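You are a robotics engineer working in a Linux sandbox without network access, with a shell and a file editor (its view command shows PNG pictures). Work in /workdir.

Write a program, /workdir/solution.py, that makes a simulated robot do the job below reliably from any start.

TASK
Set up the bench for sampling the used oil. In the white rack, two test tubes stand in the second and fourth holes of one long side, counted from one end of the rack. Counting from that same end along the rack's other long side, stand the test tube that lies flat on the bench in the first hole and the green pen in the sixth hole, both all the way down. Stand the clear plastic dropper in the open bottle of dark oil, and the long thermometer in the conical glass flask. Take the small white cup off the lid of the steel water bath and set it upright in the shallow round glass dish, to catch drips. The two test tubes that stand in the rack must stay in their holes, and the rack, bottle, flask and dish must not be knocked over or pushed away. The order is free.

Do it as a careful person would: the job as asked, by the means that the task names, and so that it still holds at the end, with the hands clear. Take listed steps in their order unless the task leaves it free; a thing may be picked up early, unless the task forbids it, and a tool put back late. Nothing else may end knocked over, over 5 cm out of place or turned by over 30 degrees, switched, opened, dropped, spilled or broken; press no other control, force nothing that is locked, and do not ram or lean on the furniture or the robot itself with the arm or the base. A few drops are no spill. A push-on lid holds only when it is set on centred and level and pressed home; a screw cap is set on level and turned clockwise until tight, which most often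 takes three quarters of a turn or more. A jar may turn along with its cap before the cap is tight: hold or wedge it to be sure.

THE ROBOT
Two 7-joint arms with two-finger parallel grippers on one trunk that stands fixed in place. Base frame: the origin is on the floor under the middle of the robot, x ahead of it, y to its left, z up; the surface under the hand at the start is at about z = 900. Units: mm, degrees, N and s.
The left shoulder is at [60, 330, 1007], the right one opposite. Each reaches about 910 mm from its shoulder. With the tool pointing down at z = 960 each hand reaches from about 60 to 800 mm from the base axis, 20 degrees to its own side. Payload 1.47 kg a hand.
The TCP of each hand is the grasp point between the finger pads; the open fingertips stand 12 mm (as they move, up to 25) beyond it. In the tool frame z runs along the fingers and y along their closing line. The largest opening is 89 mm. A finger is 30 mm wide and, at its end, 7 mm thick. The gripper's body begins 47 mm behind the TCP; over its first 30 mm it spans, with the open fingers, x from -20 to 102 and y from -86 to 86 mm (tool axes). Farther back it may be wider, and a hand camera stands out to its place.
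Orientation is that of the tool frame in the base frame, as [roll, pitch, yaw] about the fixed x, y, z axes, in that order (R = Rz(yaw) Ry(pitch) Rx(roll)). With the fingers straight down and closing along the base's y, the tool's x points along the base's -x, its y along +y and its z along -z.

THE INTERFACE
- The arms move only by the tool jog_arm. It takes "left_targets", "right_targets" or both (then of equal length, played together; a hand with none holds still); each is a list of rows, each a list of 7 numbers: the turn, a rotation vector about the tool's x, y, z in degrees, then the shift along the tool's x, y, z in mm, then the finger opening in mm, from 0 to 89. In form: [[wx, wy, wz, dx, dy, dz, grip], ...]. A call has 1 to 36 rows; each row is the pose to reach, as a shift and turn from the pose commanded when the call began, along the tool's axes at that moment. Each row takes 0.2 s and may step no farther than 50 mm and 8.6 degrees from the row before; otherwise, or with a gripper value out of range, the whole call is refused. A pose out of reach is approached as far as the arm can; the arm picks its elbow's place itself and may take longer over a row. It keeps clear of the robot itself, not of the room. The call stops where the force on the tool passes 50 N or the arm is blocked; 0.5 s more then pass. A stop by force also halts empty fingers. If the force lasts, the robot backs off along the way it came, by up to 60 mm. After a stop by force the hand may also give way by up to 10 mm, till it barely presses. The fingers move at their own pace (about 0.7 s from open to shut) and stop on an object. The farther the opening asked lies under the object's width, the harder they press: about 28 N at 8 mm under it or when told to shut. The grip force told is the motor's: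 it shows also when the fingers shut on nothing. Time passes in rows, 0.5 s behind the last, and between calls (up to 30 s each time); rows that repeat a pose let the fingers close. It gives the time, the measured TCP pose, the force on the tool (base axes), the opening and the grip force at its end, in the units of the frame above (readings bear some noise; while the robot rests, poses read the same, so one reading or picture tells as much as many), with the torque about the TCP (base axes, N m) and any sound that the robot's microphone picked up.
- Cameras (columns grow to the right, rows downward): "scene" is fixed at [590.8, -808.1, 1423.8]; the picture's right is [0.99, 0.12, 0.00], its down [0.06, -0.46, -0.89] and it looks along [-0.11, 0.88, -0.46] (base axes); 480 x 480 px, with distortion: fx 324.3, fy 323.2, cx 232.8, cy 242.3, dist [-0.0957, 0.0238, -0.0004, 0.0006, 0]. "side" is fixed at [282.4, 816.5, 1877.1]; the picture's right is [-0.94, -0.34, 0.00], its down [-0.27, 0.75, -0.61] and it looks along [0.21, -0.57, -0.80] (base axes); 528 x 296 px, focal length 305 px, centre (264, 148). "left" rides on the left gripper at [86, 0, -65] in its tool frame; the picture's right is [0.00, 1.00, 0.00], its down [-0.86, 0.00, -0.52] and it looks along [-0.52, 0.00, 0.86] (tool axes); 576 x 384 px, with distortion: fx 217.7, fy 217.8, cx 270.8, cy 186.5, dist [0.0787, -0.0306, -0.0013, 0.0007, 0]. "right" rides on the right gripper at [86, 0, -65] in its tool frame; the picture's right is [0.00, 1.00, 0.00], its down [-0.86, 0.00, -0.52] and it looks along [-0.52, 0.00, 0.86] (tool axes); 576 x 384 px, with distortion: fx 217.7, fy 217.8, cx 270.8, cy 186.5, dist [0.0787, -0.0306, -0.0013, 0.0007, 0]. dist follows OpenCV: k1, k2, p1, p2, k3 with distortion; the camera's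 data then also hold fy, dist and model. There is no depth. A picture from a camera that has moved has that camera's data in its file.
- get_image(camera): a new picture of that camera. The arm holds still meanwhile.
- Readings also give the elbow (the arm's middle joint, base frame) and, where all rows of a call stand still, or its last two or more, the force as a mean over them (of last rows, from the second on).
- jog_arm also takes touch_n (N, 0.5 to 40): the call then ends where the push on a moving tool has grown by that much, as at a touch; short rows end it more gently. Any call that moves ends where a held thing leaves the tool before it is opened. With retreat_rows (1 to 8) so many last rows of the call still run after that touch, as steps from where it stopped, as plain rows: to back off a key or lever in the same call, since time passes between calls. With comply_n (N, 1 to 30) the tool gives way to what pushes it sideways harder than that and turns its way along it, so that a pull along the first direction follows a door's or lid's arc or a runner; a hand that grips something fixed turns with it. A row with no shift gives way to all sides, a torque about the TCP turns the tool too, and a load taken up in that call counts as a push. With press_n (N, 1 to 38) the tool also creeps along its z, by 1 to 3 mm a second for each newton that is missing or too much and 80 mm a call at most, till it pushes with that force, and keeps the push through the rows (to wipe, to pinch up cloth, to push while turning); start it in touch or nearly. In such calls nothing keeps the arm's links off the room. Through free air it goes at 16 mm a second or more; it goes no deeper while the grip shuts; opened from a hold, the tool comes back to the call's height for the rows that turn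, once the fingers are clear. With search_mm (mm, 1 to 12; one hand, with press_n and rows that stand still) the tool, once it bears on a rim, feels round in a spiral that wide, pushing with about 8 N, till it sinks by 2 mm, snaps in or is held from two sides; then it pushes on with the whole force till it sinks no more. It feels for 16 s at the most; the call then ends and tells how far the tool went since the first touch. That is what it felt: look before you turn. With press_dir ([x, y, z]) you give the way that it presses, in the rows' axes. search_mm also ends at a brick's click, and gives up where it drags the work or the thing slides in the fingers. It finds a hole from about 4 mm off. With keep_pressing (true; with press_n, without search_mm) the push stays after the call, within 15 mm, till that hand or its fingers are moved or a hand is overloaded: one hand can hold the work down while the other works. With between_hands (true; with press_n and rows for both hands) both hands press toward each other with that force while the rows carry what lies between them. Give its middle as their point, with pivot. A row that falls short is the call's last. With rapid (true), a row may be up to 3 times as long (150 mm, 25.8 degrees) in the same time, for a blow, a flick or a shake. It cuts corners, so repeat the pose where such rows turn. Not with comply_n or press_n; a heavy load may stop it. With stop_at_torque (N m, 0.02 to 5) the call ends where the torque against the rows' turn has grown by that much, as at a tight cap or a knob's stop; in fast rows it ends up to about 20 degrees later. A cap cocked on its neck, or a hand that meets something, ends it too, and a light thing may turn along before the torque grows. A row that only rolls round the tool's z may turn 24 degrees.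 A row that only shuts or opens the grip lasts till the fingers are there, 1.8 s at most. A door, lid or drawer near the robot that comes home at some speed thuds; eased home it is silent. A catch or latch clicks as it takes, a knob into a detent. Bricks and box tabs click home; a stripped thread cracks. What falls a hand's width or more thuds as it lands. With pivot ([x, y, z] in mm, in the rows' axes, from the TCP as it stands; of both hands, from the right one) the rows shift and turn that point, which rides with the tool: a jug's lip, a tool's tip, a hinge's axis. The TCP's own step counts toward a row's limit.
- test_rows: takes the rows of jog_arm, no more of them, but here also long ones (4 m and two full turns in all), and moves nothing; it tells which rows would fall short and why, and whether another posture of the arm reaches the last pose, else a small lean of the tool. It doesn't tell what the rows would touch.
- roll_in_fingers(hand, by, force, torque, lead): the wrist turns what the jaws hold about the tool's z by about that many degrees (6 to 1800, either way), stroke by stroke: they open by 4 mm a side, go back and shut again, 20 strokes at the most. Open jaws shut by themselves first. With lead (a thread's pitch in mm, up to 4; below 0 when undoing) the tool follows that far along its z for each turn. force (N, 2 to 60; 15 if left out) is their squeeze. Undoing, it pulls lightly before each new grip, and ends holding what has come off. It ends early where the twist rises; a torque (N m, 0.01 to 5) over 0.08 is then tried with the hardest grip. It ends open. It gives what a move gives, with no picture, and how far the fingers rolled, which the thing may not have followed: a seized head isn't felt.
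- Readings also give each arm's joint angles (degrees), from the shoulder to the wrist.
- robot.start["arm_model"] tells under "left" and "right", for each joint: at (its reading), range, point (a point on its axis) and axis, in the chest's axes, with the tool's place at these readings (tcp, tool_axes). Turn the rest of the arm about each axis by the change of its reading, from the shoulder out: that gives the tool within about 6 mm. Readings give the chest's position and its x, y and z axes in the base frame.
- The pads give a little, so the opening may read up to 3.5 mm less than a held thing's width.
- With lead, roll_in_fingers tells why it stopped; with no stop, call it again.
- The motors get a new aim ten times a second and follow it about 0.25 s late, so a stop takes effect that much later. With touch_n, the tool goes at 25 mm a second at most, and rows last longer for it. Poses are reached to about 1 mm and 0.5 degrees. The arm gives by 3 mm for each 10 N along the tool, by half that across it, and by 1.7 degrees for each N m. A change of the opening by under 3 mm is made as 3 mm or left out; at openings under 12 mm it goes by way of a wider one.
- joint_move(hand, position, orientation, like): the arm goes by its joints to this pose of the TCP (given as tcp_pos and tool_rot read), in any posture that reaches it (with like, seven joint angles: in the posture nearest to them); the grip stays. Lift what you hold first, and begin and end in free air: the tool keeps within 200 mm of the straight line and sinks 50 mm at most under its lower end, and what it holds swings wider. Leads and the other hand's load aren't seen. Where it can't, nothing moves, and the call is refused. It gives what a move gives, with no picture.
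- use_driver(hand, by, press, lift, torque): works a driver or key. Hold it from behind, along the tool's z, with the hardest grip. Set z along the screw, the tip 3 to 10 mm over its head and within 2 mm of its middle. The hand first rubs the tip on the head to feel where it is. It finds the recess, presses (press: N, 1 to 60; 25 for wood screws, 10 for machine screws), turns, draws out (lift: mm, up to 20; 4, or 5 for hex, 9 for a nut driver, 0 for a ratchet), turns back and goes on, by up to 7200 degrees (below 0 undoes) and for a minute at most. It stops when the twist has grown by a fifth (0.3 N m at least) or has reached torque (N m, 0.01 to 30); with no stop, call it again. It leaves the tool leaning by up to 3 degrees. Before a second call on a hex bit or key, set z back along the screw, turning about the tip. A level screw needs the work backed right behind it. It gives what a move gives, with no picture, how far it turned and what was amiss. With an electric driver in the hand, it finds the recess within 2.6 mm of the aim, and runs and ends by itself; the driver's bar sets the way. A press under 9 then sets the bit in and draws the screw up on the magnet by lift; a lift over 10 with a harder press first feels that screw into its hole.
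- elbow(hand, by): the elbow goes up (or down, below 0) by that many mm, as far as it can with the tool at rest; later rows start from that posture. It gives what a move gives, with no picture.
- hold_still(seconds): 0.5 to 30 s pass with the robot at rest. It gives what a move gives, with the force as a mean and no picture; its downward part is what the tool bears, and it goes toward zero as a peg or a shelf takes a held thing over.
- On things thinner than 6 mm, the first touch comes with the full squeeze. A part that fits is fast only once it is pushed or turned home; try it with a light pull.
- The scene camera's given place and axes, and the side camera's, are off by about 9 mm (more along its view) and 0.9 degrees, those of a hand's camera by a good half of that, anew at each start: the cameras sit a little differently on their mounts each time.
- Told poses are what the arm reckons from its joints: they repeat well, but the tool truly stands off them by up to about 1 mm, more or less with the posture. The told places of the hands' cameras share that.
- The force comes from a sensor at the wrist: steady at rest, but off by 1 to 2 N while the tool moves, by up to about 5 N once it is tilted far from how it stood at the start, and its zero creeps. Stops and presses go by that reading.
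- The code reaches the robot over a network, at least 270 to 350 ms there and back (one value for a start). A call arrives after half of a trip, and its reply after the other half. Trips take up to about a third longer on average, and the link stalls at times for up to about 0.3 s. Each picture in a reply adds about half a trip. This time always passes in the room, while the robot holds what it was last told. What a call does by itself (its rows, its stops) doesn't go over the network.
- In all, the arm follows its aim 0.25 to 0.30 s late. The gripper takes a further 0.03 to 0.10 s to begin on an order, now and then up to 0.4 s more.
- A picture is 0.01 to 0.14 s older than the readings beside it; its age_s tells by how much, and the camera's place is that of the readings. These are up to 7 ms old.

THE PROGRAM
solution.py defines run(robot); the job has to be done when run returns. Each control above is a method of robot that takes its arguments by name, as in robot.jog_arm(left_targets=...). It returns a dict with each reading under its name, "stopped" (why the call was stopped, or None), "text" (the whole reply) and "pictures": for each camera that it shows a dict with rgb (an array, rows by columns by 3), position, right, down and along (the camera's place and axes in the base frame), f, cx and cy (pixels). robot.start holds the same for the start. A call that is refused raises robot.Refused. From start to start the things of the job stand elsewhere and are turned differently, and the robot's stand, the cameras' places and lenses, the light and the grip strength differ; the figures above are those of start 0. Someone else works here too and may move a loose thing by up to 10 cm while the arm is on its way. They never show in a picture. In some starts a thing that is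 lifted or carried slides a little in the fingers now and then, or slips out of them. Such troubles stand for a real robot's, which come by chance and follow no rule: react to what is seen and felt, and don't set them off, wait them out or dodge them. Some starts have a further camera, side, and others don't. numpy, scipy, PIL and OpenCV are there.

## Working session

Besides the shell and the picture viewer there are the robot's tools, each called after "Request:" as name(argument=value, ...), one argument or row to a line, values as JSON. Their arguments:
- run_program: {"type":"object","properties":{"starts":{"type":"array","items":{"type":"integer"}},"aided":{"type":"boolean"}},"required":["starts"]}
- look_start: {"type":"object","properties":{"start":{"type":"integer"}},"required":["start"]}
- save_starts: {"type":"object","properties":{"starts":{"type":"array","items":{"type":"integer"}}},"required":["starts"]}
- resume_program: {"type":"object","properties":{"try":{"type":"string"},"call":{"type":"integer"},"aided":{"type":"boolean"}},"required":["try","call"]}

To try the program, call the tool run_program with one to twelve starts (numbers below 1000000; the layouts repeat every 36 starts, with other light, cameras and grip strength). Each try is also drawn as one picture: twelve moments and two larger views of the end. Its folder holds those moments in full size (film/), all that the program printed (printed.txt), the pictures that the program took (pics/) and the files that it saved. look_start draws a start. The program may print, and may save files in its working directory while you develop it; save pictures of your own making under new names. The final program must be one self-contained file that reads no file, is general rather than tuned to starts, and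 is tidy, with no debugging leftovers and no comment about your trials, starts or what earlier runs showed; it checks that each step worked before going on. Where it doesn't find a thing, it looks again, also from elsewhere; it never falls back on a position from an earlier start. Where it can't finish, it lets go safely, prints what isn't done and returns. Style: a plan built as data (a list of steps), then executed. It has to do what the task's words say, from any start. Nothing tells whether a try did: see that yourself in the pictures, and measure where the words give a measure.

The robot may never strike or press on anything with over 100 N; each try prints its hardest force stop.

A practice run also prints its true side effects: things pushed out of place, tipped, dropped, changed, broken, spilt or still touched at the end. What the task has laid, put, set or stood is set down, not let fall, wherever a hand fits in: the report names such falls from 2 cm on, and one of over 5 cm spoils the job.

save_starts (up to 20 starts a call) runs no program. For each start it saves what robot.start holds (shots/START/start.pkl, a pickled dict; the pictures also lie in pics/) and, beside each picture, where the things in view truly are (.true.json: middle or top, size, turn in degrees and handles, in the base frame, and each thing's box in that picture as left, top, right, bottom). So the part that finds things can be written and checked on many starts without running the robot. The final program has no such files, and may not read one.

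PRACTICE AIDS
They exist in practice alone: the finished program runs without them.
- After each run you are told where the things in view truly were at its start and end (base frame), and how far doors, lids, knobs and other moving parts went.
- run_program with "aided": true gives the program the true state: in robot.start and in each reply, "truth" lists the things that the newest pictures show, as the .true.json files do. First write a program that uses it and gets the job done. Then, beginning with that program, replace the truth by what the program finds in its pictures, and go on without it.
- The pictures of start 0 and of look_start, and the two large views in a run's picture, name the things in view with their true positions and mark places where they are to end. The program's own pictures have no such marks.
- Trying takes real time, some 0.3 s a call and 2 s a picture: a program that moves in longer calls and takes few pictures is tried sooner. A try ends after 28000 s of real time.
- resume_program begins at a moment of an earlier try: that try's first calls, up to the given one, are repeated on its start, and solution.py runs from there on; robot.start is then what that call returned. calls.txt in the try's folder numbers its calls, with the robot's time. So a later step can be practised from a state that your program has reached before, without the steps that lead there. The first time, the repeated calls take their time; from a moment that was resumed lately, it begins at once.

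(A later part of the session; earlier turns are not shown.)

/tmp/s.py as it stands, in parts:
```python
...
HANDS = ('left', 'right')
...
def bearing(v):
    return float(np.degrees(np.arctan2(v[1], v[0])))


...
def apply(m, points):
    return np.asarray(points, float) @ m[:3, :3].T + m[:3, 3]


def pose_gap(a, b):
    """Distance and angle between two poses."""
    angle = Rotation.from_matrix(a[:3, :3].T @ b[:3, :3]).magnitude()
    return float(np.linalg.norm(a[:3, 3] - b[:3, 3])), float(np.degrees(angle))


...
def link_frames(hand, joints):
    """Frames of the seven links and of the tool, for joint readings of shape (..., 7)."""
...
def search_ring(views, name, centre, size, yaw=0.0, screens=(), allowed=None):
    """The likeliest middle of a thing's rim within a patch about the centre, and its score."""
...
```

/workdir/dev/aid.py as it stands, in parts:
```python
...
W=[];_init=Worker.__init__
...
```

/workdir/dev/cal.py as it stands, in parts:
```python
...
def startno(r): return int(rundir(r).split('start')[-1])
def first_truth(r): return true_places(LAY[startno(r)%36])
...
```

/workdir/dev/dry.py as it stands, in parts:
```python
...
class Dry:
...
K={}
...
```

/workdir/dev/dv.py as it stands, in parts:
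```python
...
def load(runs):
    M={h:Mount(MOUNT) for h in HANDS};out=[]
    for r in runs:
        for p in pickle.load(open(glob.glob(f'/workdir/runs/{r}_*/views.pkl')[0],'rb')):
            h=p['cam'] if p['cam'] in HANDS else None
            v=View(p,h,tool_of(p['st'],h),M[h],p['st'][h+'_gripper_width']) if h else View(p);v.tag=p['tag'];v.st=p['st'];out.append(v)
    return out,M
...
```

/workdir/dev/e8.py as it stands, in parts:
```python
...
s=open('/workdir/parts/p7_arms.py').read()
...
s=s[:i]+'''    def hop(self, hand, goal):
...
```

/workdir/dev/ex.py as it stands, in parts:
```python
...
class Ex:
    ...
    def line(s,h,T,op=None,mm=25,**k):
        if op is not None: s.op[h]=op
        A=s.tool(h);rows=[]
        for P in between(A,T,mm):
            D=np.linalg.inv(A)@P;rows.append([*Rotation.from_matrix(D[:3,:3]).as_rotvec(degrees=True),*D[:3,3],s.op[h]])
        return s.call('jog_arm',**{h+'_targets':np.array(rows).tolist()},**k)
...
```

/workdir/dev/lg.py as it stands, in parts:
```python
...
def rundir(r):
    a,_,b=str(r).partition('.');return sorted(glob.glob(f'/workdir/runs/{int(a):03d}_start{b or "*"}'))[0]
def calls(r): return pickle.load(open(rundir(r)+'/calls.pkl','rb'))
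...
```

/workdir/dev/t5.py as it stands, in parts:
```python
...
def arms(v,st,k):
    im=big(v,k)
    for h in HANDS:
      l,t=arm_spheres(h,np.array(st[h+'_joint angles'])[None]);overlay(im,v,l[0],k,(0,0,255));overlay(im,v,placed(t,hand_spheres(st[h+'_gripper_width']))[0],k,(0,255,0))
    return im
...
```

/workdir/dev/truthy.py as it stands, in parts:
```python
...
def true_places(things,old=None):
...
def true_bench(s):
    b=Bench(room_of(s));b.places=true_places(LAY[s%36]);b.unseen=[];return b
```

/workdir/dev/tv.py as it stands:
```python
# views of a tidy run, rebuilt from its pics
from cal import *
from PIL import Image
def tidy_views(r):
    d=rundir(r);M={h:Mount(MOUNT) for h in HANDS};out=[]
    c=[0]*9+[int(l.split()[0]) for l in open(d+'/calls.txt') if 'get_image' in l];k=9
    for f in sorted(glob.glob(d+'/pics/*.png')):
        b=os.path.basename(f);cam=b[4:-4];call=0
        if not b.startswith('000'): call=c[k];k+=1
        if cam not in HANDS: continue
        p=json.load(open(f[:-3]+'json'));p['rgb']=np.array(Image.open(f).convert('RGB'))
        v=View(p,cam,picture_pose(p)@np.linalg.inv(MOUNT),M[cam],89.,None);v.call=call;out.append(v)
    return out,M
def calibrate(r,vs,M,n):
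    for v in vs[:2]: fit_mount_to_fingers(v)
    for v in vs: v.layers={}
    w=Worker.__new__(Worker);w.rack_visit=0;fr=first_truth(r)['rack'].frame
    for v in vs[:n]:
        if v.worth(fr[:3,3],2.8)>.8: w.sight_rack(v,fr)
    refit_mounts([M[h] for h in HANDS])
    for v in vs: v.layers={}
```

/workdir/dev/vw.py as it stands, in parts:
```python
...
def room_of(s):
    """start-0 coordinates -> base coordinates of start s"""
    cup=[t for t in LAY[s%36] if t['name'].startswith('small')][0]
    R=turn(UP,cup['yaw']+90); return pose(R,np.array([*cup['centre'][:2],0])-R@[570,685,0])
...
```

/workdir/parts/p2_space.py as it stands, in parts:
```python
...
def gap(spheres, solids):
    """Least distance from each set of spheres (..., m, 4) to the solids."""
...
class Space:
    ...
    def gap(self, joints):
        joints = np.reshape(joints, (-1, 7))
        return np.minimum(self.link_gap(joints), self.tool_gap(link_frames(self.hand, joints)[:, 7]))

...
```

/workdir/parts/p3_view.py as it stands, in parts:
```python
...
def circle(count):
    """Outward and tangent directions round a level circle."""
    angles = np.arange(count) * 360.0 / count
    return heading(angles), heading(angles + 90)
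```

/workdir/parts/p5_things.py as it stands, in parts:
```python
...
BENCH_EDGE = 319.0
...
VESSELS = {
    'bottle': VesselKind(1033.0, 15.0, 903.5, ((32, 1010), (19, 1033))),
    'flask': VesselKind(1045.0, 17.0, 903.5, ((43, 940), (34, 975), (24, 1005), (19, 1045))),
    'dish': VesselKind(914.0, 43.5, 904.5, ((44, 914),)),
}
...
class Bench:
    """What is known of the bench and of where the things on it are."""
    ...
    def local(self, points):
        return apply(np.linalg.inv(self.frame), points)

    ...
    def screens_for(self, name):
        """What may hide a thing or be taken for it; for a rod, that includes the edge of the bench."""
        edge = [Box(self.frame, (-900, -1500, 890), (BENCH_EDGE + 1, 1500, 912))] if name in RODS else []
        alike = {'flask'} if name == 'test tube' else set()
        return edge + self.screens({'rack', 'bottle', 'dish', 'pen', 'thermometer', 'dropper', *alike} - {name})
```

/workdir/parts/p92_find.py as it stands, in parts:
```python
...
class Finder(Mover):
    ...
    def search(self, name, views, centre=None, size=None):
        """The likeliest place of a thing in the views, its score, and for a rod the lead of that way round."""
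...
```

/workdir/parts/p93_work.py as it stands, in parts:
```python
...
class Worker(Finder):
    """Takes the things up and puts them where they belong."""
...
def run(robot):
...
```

```bash
cd /workdir; ls runs/027_start525 runs/021_start471; sed -n 1,6p runs/027_start525/calls.txt | cut -c1-300; tail -75 runs/027_start525/calls.txt | cut -c1-200; cat parts/p2_space.py
```

```text
runs/021_start471:
calls.pkl
calls.txt
film
film.png
mounts.pkl
notes.txt
pics
printed.txt
solution.py
views.pkl

runs/027_start525:
calls.txt
film
film.png
pics
printed.txt
solution.py
1 3.2 s joint_move
2 4.8 s joint_move
3 6.3 s joint_move
4 8.1 s joint_move
5 9.4 s joint_move
6 11.0 s joint_move
290 533.1 s joint_move
291 534.8 s joint_move
292 536.4 s joint_move
293 536.7 s get_image
294 538.4 s joint_move
295 539.9 s joint_move
296 541.4 s joint_move
297 543.8 s joint_move
298 545.2 s joint_move
299 546.7 s joint_move
300 548.2 s joint_move
301 548.5 s get_image
302 559.0 s jog_arm
303 560.8 s joint_move
304 562.5 s joint_move
305 564.2 s joint_move
306 566.0 s joint_move
307 567.8 s joint_move
308 568.1 s get_image
309 570.4 s jog_arm
310 570.8 s get_image
311 572.1 s jog_arm
312 574.0 s jog_arm
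313 575.9 s jog_arm
314 578.4 s jog_arm
315 581.1 s joint_move
316 583.2 s joint_move
317 585.0 s hold_still
318 586.9 s jog_arm
319 588.4 s joint_move
320 589.9 s joint_move
321 592.1 s joint_move
322 592.4 s get_image
323 594.2 s joint_move
324 595.9 s joint_move
325 596.2 s get_image
326 623.8 s jog_arm
327 625.9 s joint_move
328 627.6 s joint_move
329 630.2 s joint_move
330 632.0 s joint_move
331 633.7 s joint_move
332 635.6 s joint_move
333 635.9 s get_image
334 638.8 s jog_arm
335 639.1 s get_image
336 640.4 s jog_arm
337 662.7 s joint_move
338 664.4 s joint_move
339 666.2 s joint_move
340 666.5 s get_image
341 668.4 s joint_move
342 670.0 s joint_move
343 671.6 s joint_move
344 671.9 s get_image
345 695.8 s joint_move
346 697.5 s joint_move
347 699.1 s joint_move
348 699.5 s get_image
349 702.2 s joint_move
350 703.8 s joint_move
351 705.5 s joint_move
352 705.8 s get_image
353 729.0 s joint_move
354 731.5 s joint_move
355 733.1 s joint_move
356 733.5 s get_image
357 735.4 s joint_move
358 737.9 s joint_move
359 739.7 s joint_move
360 740.0 s get_image
361 765.0 s joint_move
362 766.5 s joint_move
363 767.9 s joint_move
364 769.4 s joint_move
# ---------------------------------------------------------------- what the arms must keep clear of

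def beads(a, b, radius, end_radius=None, spacing=0.6):
    """Spheres (x, y, z, r) strung from a to b."""
    end_radius = radius if end_radius is None else end_radius
    n = 1 + int(np.ceil(np.linalg.norm(np.subtract(b, a)) / (spacing * min(radius, end_radius))))
    return np.linspace([*a, radius], [*b, end_radius], n)


ARM_SPHERES = (
    (0, beads((0, 0, -260), (0, 0, 0), 58, spacing=1.0)),
    (1, np.concatenate([beads((0, 0, 0), (0, 0, 80), 54), beads((0, 0, 80), (0, -120, 65), 54),
                        beads((0, -130, 0), (0, -200, 0), 50)])),
    (2, beads((0, 0, -80), (52, 0, 0), 52)),
    (3, np.concatenate([beads((0, 0, 0), (0, 0, 85), 50), beads((0, 0, 85), (77, -80, 80), 48),
                        beads((77, -100, 0), (77, -200, 0), 45)])),
    (4, np.concatenate([beads((0, 0, -130), (0, 50, -50), 42), beads((0, 50, -50), (0, 50, 0), 43)])),
    (5, np.concatenate([beads((0, 0, 0), (76, -15, 0), 45), beads((76, -15, 0), (76, 85, 0), 41),
                        [[45, 35, 0, 40]]])),
)
LINK_SPHERES = {'right': ARM_SPHERES,
                'left': tuple((i, s * ([1, 1, -1, 1] if i % 2 else [1, -1, 1, 1])) for i, s in ARM_SPHERES)}


def fingertip(opening):
    """How far the fingertips stand beyond the TCP."""
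    return 25.3 - 13.1 * (abs(opening - 20.0) / 69.0) ** 2.2


BODY_SPHERES = np.concatenate([
    beads((0, -29, -68), (0, 29, -68), 24), beads((0, -23, -95), (0, 23, -95), 31),
    beads((0, -15, -125), (0, 15, -125), 38), beads((40, 0, -130), (90, 0, -90), 11, spacing=1.5),
    [[95, 0, -82, 26], [-43, 0, -100, 27], [0, 45, -160, 15], [0, -45, -160, 15]]])


@lru_cache(maxsize=None)
def hand_spheres(opening):
    """The gripper with its camera and fingers, in the tool frame."""
    parts = [BODY_SPHERES]
    half, tip = opening / 2, fingertip(opening)
    for side in (-1, 1):
        parts += [beads((-11, side * (half + 3.5), tip - 4), (11, side * (half + 3.5), tip - 4), 4, spacing=2)]
        parts += [beads((x, side * (half + 7), tip - 17), (x, side * (half + 8), tip - 48), 8, spacing=1.4)
                  for x in (-7, 7)]
        parts += [beads((0, side * (half + 15), tip - 56), (0, side * (48 + 0.55 * half), -50), 15, spacing=1.2),
                  [[0, side * (42 + 0.3 * half), -66, 16]]]
    return np.concatenate(parts)


def arm_spheres(hand, joints):
    """Spheres of the arm's links for postures (n, 7), shape (n, m, 4), and the tool poses."""
    frames = link_frames(hand, joints)
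    return np.concatenate([placed(frames[:, i], s) for i, s in LINK_SPHERES[hand]], 1), frames[:, 7]


def placed(frames, spheres):
    """Spheres carried by frames (n, 4, 4)."""
    out = np.empty((len(frames), len(spheres), 4))
    out[..., :3] = spheres[:, :3] @ frames[:, :3, :3].swapaxes(1, 2) + frames[:, None, :3, 3]
    out[..., 3] = spheres[:, 3]
    return out


class Box:
    def __init__(self, frame, low, high):
        self.inverse = np.linalg.inv(frame)
        self.middle, self.half = np.add(high, low) / 2, np.subtract(high, low) / 2

    def distance(self, points):
        d = np.abs(apply(self.inverse, points) - self.middle) - self.half
        return np.linalg.norm(np.maximum(d, 0), axis=-1) + np.minimum(d.max(-1), 0)


class Capsule:
    def __init__(self, a, b, radius):
        self.a, self.span, self.radius = np.array(a, float), np.subtract(b, a), radius

    def distance(self, points):
        d = points - self.a
        t = np.clip(d @ self.span / max(self.span @ self.span, 1e-9), 0, 1)
        return np.linalg.norm(d - t[..., None] * self.span, axis=-1) - self.radius


class Column:
    """An upright cylinder."""

    def __init__(self, centre, radius, top):
        self.centre, self.radius, self.top = np.array(centre[:2], float), radius, top

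    def distance(self, points):
        side = np.linalg.norm(points[..., :2] - self.centre, axis=-1) - self.radius
        above = points[..., 2] - self.top
        return np.hypot(np.maximum(side, 0), np.maximum(above, 0)) + np.minimum(np.maximum(side, above), 0)


def gap(spheres, solids):
    """Least distance from each set of spheres (..., m, 4) to the solids."""
    least = np.full(spheres.shape[:-2], 1e3)
    points = np.ascontiguousarray(spheres[..., :3])
    for solid in solids:
        least = np.minimum(least, (solid.distance(points) - spheres[..., 3]).min(-1))
    return least


def mutual_gap(a, b):
    """Least distance between sets of spheres (n, i, 4) and (n, j, 4) or (j, 4)."""
    pa, pb = a[..., :3], b[..., :3]
    square = (pa ** 2).sum(-1)[..., :, None] + (pb ** 2).sum(-1)[..., None, :] - 2 * pa @ pb.swapaxes(-1, -2)
    return (np.sqrt(np.maximum(square, 0)) - a[..., :, None, 3] - b[..., None, :, 3]).min((-1, -2))


TRUNK = [Box(np.eye(4), (-140, -440, 0), (170, 440, 745)), Capsule((-60, 0, 740), (-60, 0, 1480), 40),
         Box(np.eye(4), (-130, -110, 1430), (30, 110, 1560)), Box(np.eye(4), (-600, -900, 0), (-245, 900, 1800))]
NEAR_SHOULDER = sum(len(s) for i, s in ARM_SPHERES if i <= 2)
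BEYOND_ELBOW = sum(len(s) for i, s in ARM_SPHERES if i <= 3)
BASE_COLUMN = len(ARM_SPHERES[0][1])
JOINT_SWEEP = np.array([12, 12, 8, 9, 4, 5, 2.5])  # about how many mm the hand moves for a degree of each joint
EASY_POSTURE = np.array([25, 5, 0, 85, 0, 50, 0])
EASY_RANGE = np.array([75, 55, 70, 70, 100, 100, 150])
LINK_ROOM = 18.0
ROUTE_ROOM = 32.0


class Space:
    """The room as one arm meets it, with a given opening and load."""

    def __init__(self, hand, solids, other_arm, opening, load=None):
        self.hand, self.solids, self.other_arm = hand, list(solids) + TRUNK, other_arm
        self.tool = hand_spheres(opening)
        if load is not None:
            self.tool = np.concatenate([self.tool, load])

    def tool_gap(self, tools):
        return gap(placed(np.reshape(tools, (-1, 4, 4)), self.tool), self.solids)

    def link_gap(self, joints):
        links, tools = arm_spheres(self.hand, np.reshape(joints, (-1, 7)))
        tool = placed(tools, self.tool)
        moving = links[:, BASE_COLUMN:]
        own = mutual_gap(np.concatenate([links[:, BEYOND_ELBOW:], tool], 1), links[:, :NEAR_SHOULDER])
        own = np.minimum(own, mutual_gap(tool, links[:, NEAR_SHOULDER:BEYOND_ELBOW]))
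        other = mutual_gap(np.concatenate([moving, tool], 1), self.other_arm)
        return np.minimum(gap(moving, self.solids), np.minimum(own + 10, other - 15))

    def gap(self, joints):
        joints = np.reshape(joints, (-1, 7))
        return np.minimum(self.link_gap(joints), self.tool_gap(link_frames(self.hand, joints)[:, 7]))

    def route(self, start, goal, rng, wary_of=()):
        """Postures to pass on the way to the goal (grown from both ends, then shortened), or None.

        It keeps clear of all that is known, and out of the solids in wary_of as far as its ends allow."""
        ends = np.array([start, goal])

        def room(joints):
            links, tools = arm_spheres(self.hand, joints)
            whole = np.concatenate([links[:, NEAR_SHOULDER:], placed(tools, self.tool)], 1)
            return np.stack([self.gap(joints), gap(whole, wary_of) + ROUTE_ROOM], 1)

        end_room = room(ends) - [4, 12]

        def free(a, b):
            way = np.linspace(a, b, 2 + int(sweep(b - a) / 30))
            for part in (way[2::6], way):
                needed = np.minimum((end_room + 0.06 * sweep(part[:, None] - ends)[..., None]).min(1), ROUTE_ROOM)
                if len(part) and (room(part) < needed).any():
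                    return False
            return True

        def grow(tree, aim, longest):
            nodes, parents = tree
            near = int(np.argmin(sweep(np.array(nodes) - aim)))
            step = aim - nodes[near]
            new = nodes[near] + step * min(1.0, longest / max(sweep(step), 1e-6))
            if not free(nodes[near], new):
                return None
            nodes.append(new)
            parents.append(near)
            return new

        def branch(tree):
            nodes, parents = tree
            chain, i = [], len(nodes) - 1
            while i >= 0:
                chain.append(nodes[i])
                i = parents[i]
            return chain

        def shorten(way):
            for _ in range(3):
                way = [p for a, b in zip(way, way[1:]) for p in (a, (a + b) / 2)] + [way[-1]]
                short, i = [way[0]], 0
                while i < len(way) - 1:
                    i = next((j for j in range(len(way) - 1, i + 1, -1) if free(way[i], way[j])), i + 1)
                    short.append(way[i])
                way = short
            return way

        if free(start, goal):
            return [goal]
        trees = [([start], [-1]), ([goal], [-1])]
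        for k in range(300 if wary_of else 1200):
            slack = 35 + k / 8
            aim = rng.uniform(np.maximum(ends.min(0) - slack, JOINT_LOW + 6),
                              np.minimum(ends.max(0) + slack, JOINT_HIGH - 6))
            new = grow(trees[k % 2], aim, rng.uniform(200, 700))
            if new is not None and grow(trees[1 - k % 2], new, 1e9) is not None:
                return shorten(branch(trees[0])[::-1] + branch(trees[1])[1:])[1:]
        return None

    def best_posture(self, now, ways, shunned=()):
        """Of ways (cost, corners, ...) the cheapest that the arm can track: (cost, first posture, way), or None."""
        best = None
        for way in sorted(ways, key=lambda w: w[0]):
            if best is not None and way[0] + 8 > best[0]:
                break
            corners = way[1]
            q = postures(self.hand, corners[0], 7.0)
            q = q[joint_margin(q) > 4]
            for bad in shunned:
                q = q[np.abs(q - bad).max(1) > 20]
            if not len(q):
                continue
            cost = way[0] + posture_cost(q, now)
            keep = np.argsort(cost)[:40]
            q, cost = q[keep], cost[keep]
            room, margin = self.link_gap(q), joint_margin(q)
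            keep = np.argsort(cost + tightness(room, margin))[:14]
            keep = keep[room[keep] > LINK_ROOM]
            if not len(keep) or (best is not None and (cost + tightness(room, margin))[keep].min() > best[0]):
                continue
            q, cost, room, margin = q[keep], cost[keep], room[keep], margin[keep]
            if len(corners) > 1:
                track, ok = follow(self.hand, q, along(corners, 40.0, 10.0)[1:])
                room = np.minimum(room, self.link_gap(track).reshape(len(q), -1).min(1))
                margin = np.where(ok, np.minimum(margin, joint_margin(track).min(1)), -1.0)
            cost = np.where((room > LINK_ROOM) & (margin > 3), cost + tightness(room, margin), np.inf)
            if np.isfinite(cost.min()) and (best is None or cost.min() < best[0]):
                best = float(cost.min()), q[cost.argmin()], way
        return best


def sweep(change):
    """Roughly how far the hand moves for a change of the joints."""
    return (np.abs(change) * JOINT_SWEEP).sum(-1)


def posture_cost(joints, now):
    """Grows with the way from the present posture and with how contorted the arm is."""
    contortion = np.maximum(np.abs(joints - EASY_POSTURE) - EASY_RANGE, 0).sum(-1)
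    wrist_bent_back = np.maximum(10 - joints[..., 5], 0)
    return sweep(joints - now) / 200 + contortion / 12 + wrist_bent_back / 4


def tightness(room, margin):
    return 0.4 * np.maximum(65 - room, 0) + 0.6 * np.maximum(22 - margin, 0)
```

```bash
cd /workdir; cat dev/dry.py dev/dr.sh dev/nt.sh dev/ends.py; cat dev/cal.py | head -60; cat dev/lib.py | head -30; cat dev/truthy.py
```

```text
# kinematic stand-in for the robot, with the truth for eyes, to check the planning
import re
from aid import *
import aid
class Dry:
    class Refused(Exception): pass
    def __init__(s,n):
        s.start=pickle.load(open(f'/workdir/shots/{n}/start.pkl','rb'));s.start['truth']=LAY[n];s.q={h:np.array(s.start[h+'_joint angles']) for h in HANDS};s.w={h:89 for h in HANDS};s.t=0;s.last={}
    def rd(s,st=None):
        r={'time':round(s.t),'stopped':st}
        for h in HANDS:
            T=link_frames(h,s.q[h])[7]
            with warnings.catch_warnings():
                warnings.simplefilter('ignore');e=Rotation.from_matrix(T[:3,:3]).as_euler('xyz',degrees=True)
            r.update({h+'_tcp_pos':T[:3,3],h+'_tool_rot':e,h+'_joint angles':s.q[h],h+'_gripper_width':s.w[h],h+'_wrist_force':[0,0,0]})
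        return r
    def hold_still(s,seconds): return s.rd()
    def get_image(s,camera): return {'pictures':{camera:s.start['pictures'][camera]}}
    def joint_move(s,hand,position,orientation,like): s.t+=1.3+np.abs(s.q[hand]-like).max()/45;s.q[hand]=np.array(like);return s.rd()
    def jog_arm(s,touch_n=None,**k):
        (key,rows),=k.items();h=key.split('_')[0];T=link_frames(h,s.q[h])[7];rows=np.array(rows)
        if touch_n and len(rows)>2: rows=rows[:-(1 if not(W[0].hold and W[0].hold.rod and len(rows)>20) else 7)]
        tr,ok=follow(h,[s.q[h]],[T@pose(Rotation.from_rotvec(r[:3],degrees=True).as_matrix(),r[3:6]) for r in rows]);s.q[h]=tr[0,-1];s.t+=.8+.2*len(rows)
        if not ok[0]: lib.note('follow not ok',str(s.q[h].round()))
        g=rows[-1,6];s.w[h]=29 if g==24 else g if g>12 else 13;return s.rd()
K={}
def search(s,name,views,centre=None,size=None):
    p=s.bench.places.get(name,K[name])
    if name=='cup' and centre is not None and np.linalg.norm((centre-p)[:2])>np.max(size)/2+5: return centre,0.,1.
    sees=max(float(v.worth(middle_of(name,p),3.6)*(v.sees(middle_of(name,p)))) for v in views)
    return p,.8*(sees>.3),1.
Worker.search=search
Worker.sight=lambda s,n,v,z:(s.bench.places[n],.8)
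Worker.seen_lying=lambda s,v,n:s.bench.places[n]
Worker.sight_rack=lambda s,v,f:True
lib.search_ring=lambda *a:(None,.8);lib.standing_likeness=lambda *a:.8
lib.fit_mount_to_fingers=lambda v:None;lib.refit_mounts=lambda m:{}
lib.search_rack=lambda *a:(K['rack'].frame,.8);lib.find_standing_tubes=lambda *a:(K['rack'],.8)
lib.find_bench=lambda *a:K['room']
def quick(s):
    s.bench.unseen=[];s.bench.places.update({k:v for k,v in K.items() if k not in('room','cup')})
if __name__=='__main__':
  os.makedirs(f'/tmp/dry{os.getpid()}',exist_ok=True);os.chdir(f'/tmp/dry{os.getpid()}')
  if 'q' in os.environ.get('M',''): Worker.get_bearings=quick
  if 'c' in os.environ.get('M',''): lib.PLAN[:]=[p for p in lib.PLAN if p.thing=='cup']
  for n in eval(sys.argv[1]):
    if n==11: continue
    K.clear();K.update(true_places(LAY[n]),room=room_of(n))
    aid.start_no=lambda:n;print('==',n,flush=True);run(Dry(n))
    print(' '.join('['+' '.join(x.split()[3:])+']' for x in NOTES if re.search(os.environ.get('G','grasp|shift|cup (l|r|N)|follow'),x)),NOTES[-1].split()[1:3],flush=True)
export OMP_NUM_THREADS=1; (timeout 570 python dry.py "$1" > o1.txt 2>&1 &  timeout 570 python dry.py "$2" > o2.txt 2>&1; wait); cat o1.txt o2.txt | sed 's/ in calls 0//; s/test tube/tube/g; s/thermometer/ther/g; s/dropper/drop/g; s/grasp //g' | tr '\n' '|' | sed 's/==/\n/g'
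# notes of a run, compact
cut -d' ' -f2,4- /workdir/runs/$(printf %03d ${1%.*})_start${1#*.}/notes.txt | grep -E "${2:-.}" | sed 's/test tube/tube/; s/thermometer/ther/; s/dropper/drop/; s/left to go/LEFT/' | tr '\n' '|'; echo
import cv2,glob,sys,numpy as np
ims=[]
for d in sorted(glob.glob(f'/workdir/runs/{int(sys.argv[1]):03d}_start*')):
    f=sorted(glob.glob(d+'/film/*.png'))[-1];im=cv2.imread(f)[100:420,40:440].copy()
    cv2.putText(im,d.split('start')[-1],(4,18),0,.6,(0,0,255),2);ims.append(im)
while len(ims)%4: ims.append(0*ims[0])
cv2.imwrite('/workdir/dev/a.png',np.vstack([np.hstack(ims[i:i+4]) for i in range(0,len(ims),4)]))
from lg import *
def startno(r): return int(rundir(r).split('start')[-1])
def first_truth(r): return true_places(LAY[startno(r)%36])
def is_survey(v): return v.hand and (v.call==0 or 'survey' in v.tag or 'find_rack' in v.tag)
def calibrated(r):
    vs,M=mkviews(r);P=first_truth(r);f=rundir(r)+'/mounts.pkl'
    if os.path.exists(f):
        for h,c in pickle.load(open(f,'rb')).items(): M[h].change=c
        return vs,M
    for v in vs[:4]:
        if v.hand and v.call==0: fit_mount_to_fingers(v)
    for v in vs: v.layers={}
    w=Worker.__new__(Worker);w.rack_visit=0;fr=P['rack'].frame
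    for v in vs:
        if is_survey(v) and v.worth(fr[:3,3],2.8)>.6: w.sight_rack(v,fr)
    refit_mounts([M[h] for h in HANDS])
    for v in vs: v.layers={}
    pickle.dump({h:M[h].change for h in HANDS},open(f,'wb'))
    return vs,M
R10=[f'10.{s}' for s in range(200,208)];R9=['8','9.100','9.115','9.130','9.159']
R11=['11.300','11.301','11.302','11.305'];R12=['12.385','12.386','12.392','12.362','12.381','12.387']
R13=['13.428','13.423','13.411','13.412','13.401','13.404']
R16=[f'16.{s}' for s in (432,439,450,454,455,435,436,438)]
import glob,os,sys,pickle,json,time
for _f in sorted(glob.glob('/workdir/parts/p*.py')):
    exec(compile(open(_f).read(),_f,'exec'))
np.set_printoptions(precision=2,suppress=True,linewidth=200)
def note(*a): pass
from dv import *
NAMES={'pen':'pen','dropper':'dropper','lab thermometer':'thermometer','used engine oil bottle':'bottle','conical flask':'flask','petri dish':'dish','small white cup':'cup','test tube rack':'rack'}
def tdir(t):
    return heading(t['yaw'])*np.cos(np.radians(t['tilt']))+UP*np.sin(np.radians(t['tilt']))
def true_rod(name,t):
    d=tdir(t)*(1 if name in('test tube','thermometer') else -1)
    return Rod(np.array(t['centre'])-d*RODS[name].length/2,d)
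def true_places(things,old=None):
    P=dict(old or {});rk=[np.array(t['top']) for t in things if t['name']=='rk'];st=[]
    for t in things:
        n=NAMES.get(t['name'])
        if t['name']=='test tube':
            if abs(t['tilt'])<45 : n='test tube'
            else: st.append(np.array(t['centre']))
        if n in RODS: P[n]=true_rod(n,t)
        elif n in VESSELS: P[n]=np.r_[t['centre'][:2],VESSELS[n].rim_z]
        elif n=='cup': P[n]=np.r_[t['centre'][:2],t['foot_top_z'][1]]
    if len(rk)==2 and len(st)>=2 and 'rack' not in P:
        mid=(rk[0]+rk[1])/2;u=unit(rk[1]-rk[0]);m=np.mean(st[:2],0)
        if (m-mid)@u>0: u=-u
        n=np.cross(UP,u);side=int(np.sign((m-mid)@n))
        P['rack']=Rack(pose(turn(UP,bearing(u)),np.r_[(mid+16*side*n)[:2],HOLE_LEVEL]),side)
    return P
def true_bench(s):
    b=Bench(room_of(s));b.places=true_places(LAY[s%36]);b.unseen=[];return b
```

```bash
cd /workdir/dev; cat > k1.py <<'E'
# where loads are carried (dry run)
from dry import *
import dry
TR=[]
_jm=Dry.joint_move
def jm(s,hand,position,orientation,like):
    h=W[0].hold if W else None;q0=s.q[hand].copy();r=_jm(s,hand,position,orientation,like)
    if h and h.hand==hand:
        ld=W[0].arms.load[hand]
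        for q in np.linspace(q0,s.q[hand],4)[1:]:
            T=link_frames(hand,q)[7];p=apply(T,ld[:,:3].mean(0))
            TR.append((CUR[0],h.name,hand,*p,*W[0].bench.local(p)[:2],(1.3+np.abs(q0-like).max()/45)/3))
    return r
Dry.joint_move=jm;CUR=[0]
os.makedirs(f'/tmp/dry{os.getpid()}',exist_ok=True);os.chdir(f'/tmp/dry{os.getpid()}')
Worker.get_bearings=quick
for n in eval(sys.argv[1]):
    if n==11: continue
    K.clear();K.update(true_places(LAY[n]),room=room_of(n));CUR[0]=n
    aid.start_no=lambda:n;print('==',n,flush=True);run(Dry(n))
    pickle.dump(TR,open(sys.argv[2],'wb'))
E
export OMP_NUM_THREADS=1; (timeout 570 python k1.py "range(0,36,2)" /tmp/tr0.pkl > o1.txt 2>&1 & timeout 570 python k1.py "range(1,36,2)" /tmp/tr1.pkl > o2.txt 2>&1; wait); cat o1.txt o2.txt | tr '\n' ' '
```

```text
== 0 real 29 in calls 0 == 2 real 34 in calls 0 == 4 real 25 in calls 0 == 6 real 18 in calls 0 == 8 real 23 in calls 0 == 10 real 25 in calls 0 == 12 real 18 in calls 0 == 14 real 24 in calls 0 == 16 real 20 in calls 0 == 18 real 32 in calls 0 == 20 real 23 in calls 0 == 22 real 40 in calls 0 == 24 real 19 in calls 0 == 26 real 84 in calls 0 == 28 real 45 in calls 0 == 30 real 27 in calls 0 == 32 real 44 in calls 0 == 34 real 15 in calls 0 == 1 real 22 in calls 0 == 3 real 20 in calls 0 == 5 real 31 in calls 0 == 7 real 20 in calls 0 == 9 real 24 in calls 0 == 13 real 19 in calls 0 == 15 real 21 in calls 0 == 17 real 29 in calls 0 == 19 real 18 in calls 0 == 21 real 38 in calls 0 == 23 real 36 in calls 0 == 25 real 33 in calls 0 == 27 real 35 in calls 0 == 29 real 20 in calls 0 == 31 real 16 in calls 0 == 33 real 22 in calls 0 == 35 real 23 in calls 0 
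```

```bash
cd /workdir/dev; cat > k2.py <<'E'
import pickle,numpy as np,cv2,sys
TR=sum((pickle.load(open(f,'rb')) for f in sys.argv[1:]),[])
names=['test tube','pen','dropper','cup','thermometer']
ims=[]
for nm in names:
    A=np.array([[t[0],*t[3:]] for t in TR if t[1]==nm]);w=A[:,-1]
    x,y,z,lx,ly=A[:,1:6].T
    sh=np.minimum(np.hypot(x-60,y-330),np.hypot(x-60,y+330))
    floor=lx<319+10;near=(lx<319+50)&~floor;bath=(lx>455)&(ly>297)&(lx<920);cen=(lx>575)&(ly<-395)&(lx<900)
    print('%-12s t/run %.1f floor %.2f nearedge %.2f bath %.2f centr %.2f far %.2f  z %s'%(nm,w.sum()/35,*[w[m].sum()/w.sum() for m in(floor,near,bath,cen,sh>700)],np.percentile(z,[10,50,90]).round()))
    im=np.full((400,500,3),255,np.uint8);P=lambda a,b:(int(250-b/3.5),int(380-a/3))
    cv2.line(im,P(319,-900),P(319,900),(0,0,0));cv2.rectangle(im,P(455,297),P(920,720),(0,0,0));cv2.rectangle(im,P(575,-690),P(900,-395),(0,0,0))
    for a,b,zz in zip(lx,ly,z): cv2.circle(im,P(a,b),1,(int(np.clip(255-(zz-1050)*.7,0,255)),0,int(np.clip((zz-1050)*.7,0,255))),-1)
    cv2.putText(im,nm,(5,15),0,.5,(0,0,0));ims.append(im)
ims.append(0*im);cv2.imwrite('a.png',np.vstack([np.hstack(ims[:3]),np.hstack(ims[3:])]))
E
python k2.py /tmp/tr0.pkl /tmp/tr1.pkl
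```

```text
test tube    t/run 17.2 floor 0.00 nearedge 0.00 bath 0.00 centr 0.00 far 0.13  z [1042. 1079. 1157.]
pen          t/run 18.1 floor 0.00 nearedge 0.00 bath 0.00 centr 0.00 far 0.14  z [1043. 1085. 1157.]
dropper      t/run 15.2 floor 0.02 nearedge 0.07 bath 0.00 centr 0.00 far 0.02  z [1058. 1105. 1180.]
cup          t/run 13.3 floor 0.18 nearedge 0.21 bath 0.23 centr 0.00 far 0.01  z [1034. 1134. 1310.]
thermometer  t/run 17.0 floor 0.00 nearedge 0.01 bath 0.00 centr 0.02 far 0.34  z [1087. 1178. 1278.]
```

View /workdir/dev/a.png

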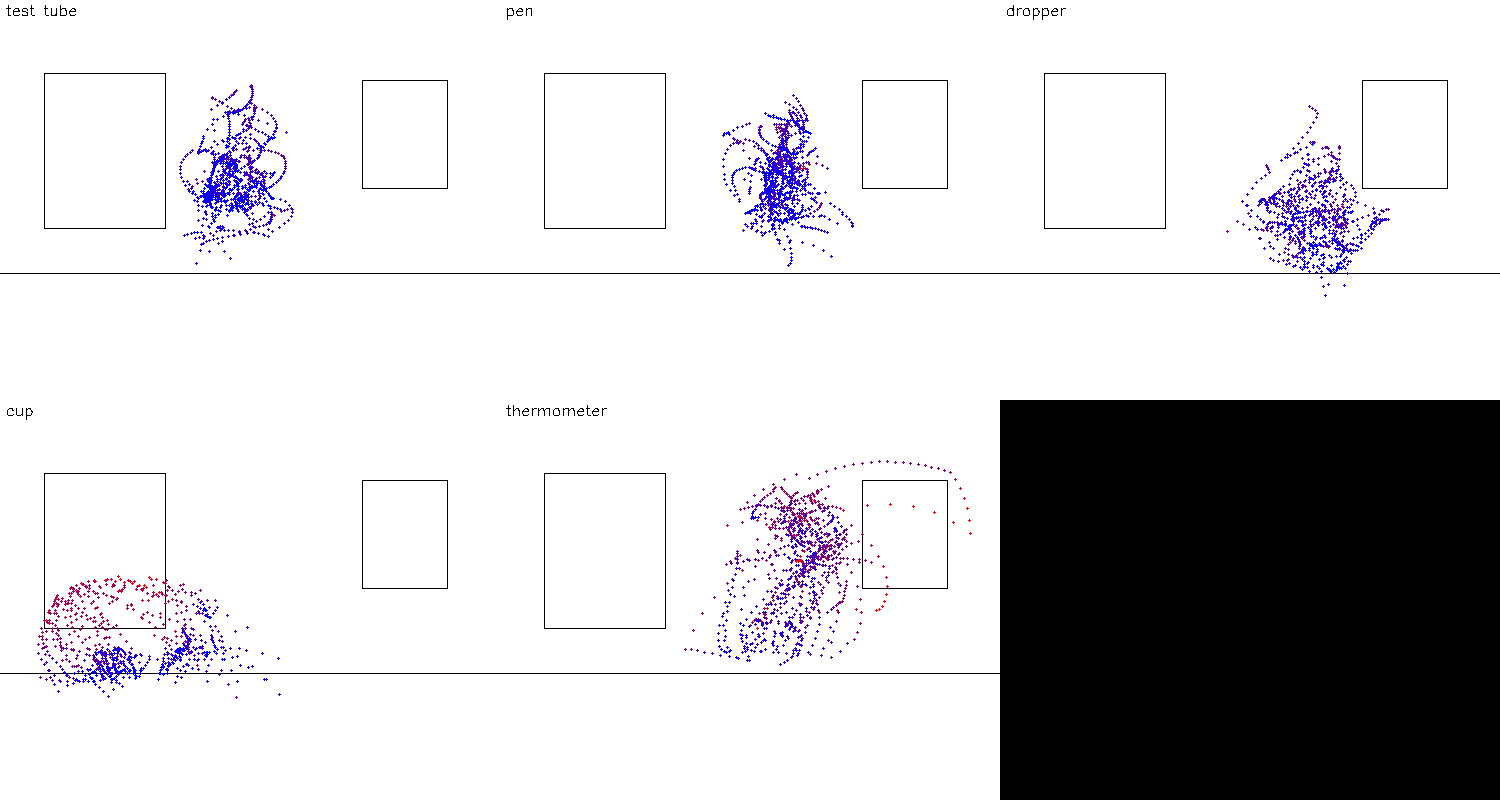

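```bash
cd /workdir/dev; cat > k3.py <<'E'
# true and best false score of each vessel in the survey views of tidy runs
from tv import *
def first_jog(r): return next(int(l.split()[0]) for l in open(rundir(r)+'/calls.txt') if 'jog_arm' in l)
def load(r):
    vs,M=tidy_views(r);sv=[v for v in vs if v.call<first_jog(r)];f=rundir(r)+'/mounts.pkl'
    if os.path.exists(f):
        for h,c in pickle.load(open(f,'rb')).items(): M[h].change=c
    else:
        calibrate(r,vs,M,len(sv));pickle.dump({h:M[h].change for h in HANDS},open(f,'wb'))
    return sv
RUNS=[f'{int(d[-12:-9])}.{d[-3:]}' for k in (22,23,25,27) for d in sorted(glob.glob(f'/workdir/runs/{k:03d}_start*'))]
if __name__=='__main__':
  for r in RUNS[int(sys.argv[1])::2]:
    sv=load(r);T=first_truth(r);B=Bench(room_of(startno(r)));B.places['rack']=T['rack'];w=Worker.__new__(Worker);w.bench=B
    dup=sum(pose_gap(a.tool,b.tool)[0]<5 and pose_gap(a.tool,b.tool)[1]<3 for i,a in enumerate(sv) for b in sv[:i])
    out=f'{r} n{len(sv)} dup{dup}'
    for name in VESSELS:
        t=w.search(name,sv,np.r_[T[name][:2],900],20)[1]
        screens=B.screens_for(name)
        def allowed(points):
            ground=np.zeros(points.shape[:-1]+(4,));ground[...,:2],ground[...,2]=points[...,:2],906
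            return (gap(ground[...,None,:],screens)>15)&(B.local(points)[...,0]>BENCH_EDGE+3)&(np.linalg.norm((points-T[name])[...,:2],axis=-1)>20)
        p,s=search_ring(sv,name,apply(B.frame,[650,70,900]),(700,1140),bearing(B.frame[:3,0]),screens,allowed)
        out+=' | %s %.2f f%.2f@%d,%d'%(name[0],t,s,*B.local(p)[:2]);B.places[name]=T[name]
    print(out,flush=True)
E
export OMP_NUM_THREADS=1; (timeout 570 python k3.py 0 > o1.txt 2>&1 & timeout 570 python k3.py 1 > o2.txt 2>&1; wait); sort o1.txt o2.txt
python - <<'E'
from cal import *
for nm in ('bottle','flask','dish'):
    L=np.array([true_bench(n).local(true_bench(n).places[nm]) for n in range(36) if n!=11]);print(nm,L.min(0),L.max(0))
E
```

```text
22.484 n17 dup0 | b 0.59 f0.08@908,-335 | f 0.32 f0.13@537,-449 | d 0.69 f0.09@956,-438
22.485 n16 dup0 | b 0.65 f0.08@969,-355 | f 0.63 f0.12@438,611 | d 0.74 f0.10@958,-441
22.486 n19 dup0 | b 0.58 f0.12@554,-451 | f 0.61 f0.14@544,-500 | d 0.69 f0.11@963,-441
22.487 n19 dup0 | b 0.60 f0.08@969,156 | f 0.55 f0.06@323,621 | d 0.69 f0.04@962,-436
22.488 n18 dup2 | b 0.71 f0.11@855,251 | f 0.43 f0.14@850,235 | d 0.67 f0.06@436,564
22.489 n17 dup0 | b 0.59 f0.09@905,-336 | f 0.52 f0.09@864,211 | d 0.62 f0.09@960,-440
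22.490 n17 dup0 | b 0.58 f0.17@871,-377 | f 0.68 f0.14@850,-376 | d 0.73 f0.08@960,-441
22.491 n17 dup0 | b 0.67 f0.16@868,-377 | f 0.66 f0.13@323,619 | d 0.76 f0.09@954,-442
22.492 n19 dup0 | b 0.61 f0.12@883,-251 | f 0.41 f0.12@438,590 | d 0.75 f0.07@959,-441
22.493 n17 dup0 | b 0.55 f0.12@556,-455 | f 0.43 f0.13@323,454 | d 0.65 f0.09@963,-443
23.494 n20 dup0 | b 0.54 f0.06@803,252 | f 0.52 f0.11@438,614 | d 0.74 f0.04@431,569
23.495 n22 dup0 | b 0.63 f0.08@725,-255 | f 0.51 f0.11@402,426 | d 0.58 f0.08@958,-441
23.496 n19 dup1 | b 0.61 f0.16@927,-158 | f 0.53 f0.10@324,481 | d 0.76 f0.10@961,-447
23.497 n17 dup0 | b 0.46 f0.15@557,-455 | f 0.64 f0.11@546,-501 | d 0.71 f0.05@962,-440
23.498 n40 dup11 | b 0.56 f0.07@978,156 | f 0.42 f0.11@326,619 | d 0.74 f0.12@958,-440
23.499 n20 dup1 | b 0.71 f0.10@886,226 | f 0.64 f0.11@854,280 | d 0.66 f0.09@961,-441
23.501 n18 dup0 | b 0.66 f0.09@889,226 | f 0.73 f0.11@972,-498 | d 0.69 f0.07@960,-437
23.502 n20 dup0 | b 0.45 f0.09@353,623 | f 0.48 f0.16@861,221 | d 0.78 f0.04@962,-442
23.503 n19 dup1 | b 0.66 f0.12@883,225 | f 0.57 f0.16@850,280 | d 0.47 f0.07@959,-440
23.504 n18 dup0 | b 0.74 f0.12@904,-379 | f 0.57 f0.10@323,443 | d 0.69 f0.09@962,-441
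23.505 n18 dup0 | b 0.47 f0.08@518,-205 | f 0.43 f0.11@387,643 | d 0.66 f0.04@960,-439
23.572 n18 dup1 | b 0.68 f0.08@908,-379 | f 0.49 f0.12@843,-360 | d 0.70 f0.08@962,-441
25.506 n17 dup0 | b 0.52 f0.09@972,-364 | f 0.46 f0.12@328,621 | d 0.75 f0.07@955,-439
25.507 n18 dup0 | b 0.66 f0.08@873,-377 | f 0.40 f0.16@574,-337 | d 0.73 f0.11@959,-441
25.508 n18 dup0 | b 0.52 f0.11@902,-379 | f 0.56 f0.13@323,457 | d 0.48 f0.09@959,-443
25.509 n18 dup0 | b 0.56 f0.08@557,-450 | f 0.48 f0.08@354,-111 | d 0.57 f0.08@960,-438
25.510 n18 dup0 | b 0.59 f0.10@557,-457 | f 0.51 f0.10@973,131 | d 0.62 f0.10@961,-441
25.511 n17 dup0 | b 0.51 f0.09@324,625 | f 0.42 f0.11@425,-336 | d 0.55 f0.09@961,-438
25.512 n17 dup0 | b 0.62 f0.11@553,-453 | f 0.43 f0.11@357,293 | d 0.59 f0.07@959,-443
25.513 n20 dup0 | b 0.60 f0.10@902,-379 | f 0.54 f0.11@438,434 | d 0.75 f0.14@961,-441
25.529 n17 dup0 | b 0.61 f0.14@904,-379 | f 0.57 f0.10@360,641 | d 0.68 f0.11@962,-443
25.531 n18 dup0 | b 0.55 f0.07@554,-448 | f 0.44 f0.11@404,609 | d 0.60 f0.07@958,-436
25.534 n19 dup0 | b 0.60 f0.10@894,-374 | f 0.42 f0.14@326,643 | d 0.73 f0.07@965,-443
25.608 n18 dup1 | b 0.69 f0.10@741,-320 | f 0.58 f0.12@844,-361 | d 0.70 f0.05@451,-7
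27.514 n17 dup1 | b 0.60 f0.08@554,-449 | f 0.59 f0.13@557,-198 | d 0.61 f0.06@962,-436
27.516 n19 dup0 | b 0.60 f0.07@996,-364 | f 0.57 f0.12@405,605 | d 0.56 f0.11@961,-443
27.517 n18 dup0 | b 0.71 f0.08@877,235 | f 0.42 f0.14@502,280 | d 0.52 f0.07@952,-438
27.518 n16 dup0 | b 0.68 f0.14@555,-457 | f 0.62 f0.16@323,450 | d 0.71 f0.11@962,-443
27.519 n19 dup1 | b 0.60 f0.20@556,-452 | f 0.50 f0.15@323,477 | d 0.65 f0.06@956,-437
27.520 n14 dup1 | b 0.47 f0.28@328,420 | f 0.33 f0.36@335,434 | d 0.69 f0.06@960,-440
27.521 n18 dup0 | b 0.67 f0.09@557,-420 | f 0.66 f0.11@327,613 | d 0.78 f0.10@963,-441
27.522 n18 dup1 | b 0.37 f0.10@904,-373 | f 0.48 f0.08@438,617 | d 0.72 f0.11@961,-441
27.523 n18 dup0 | b 0.67 f0.09@837,279 | f 0.44 f0.09@865,211 | d 0.72 f0.06@959,-439
27.524 n18 dup0 | b 0.64 f0.08@556,-449 | f 0.43 f0.08@357,464 | d 0.69 f0.08@410,595
27.525 n18 dup0 | b 0.53 f0.10@862,-93 | f 0.59 f0.10@867,209 | d 0.42 f0.11@962,-442
27.526 n18 dup0 | b 0.55 f0.15@923,-226 | f 0.66 f0.12@796,-365 | d 0.66 f0.08@959,-441
bottle [ 403. -334. 1033.] [ 822.    -56.76 1033.  ]
flask [ 570. -339. 1045.] [ 916.  -89. 1045.]
dish [352. 155. 914.] [546. 525. 914.]
```

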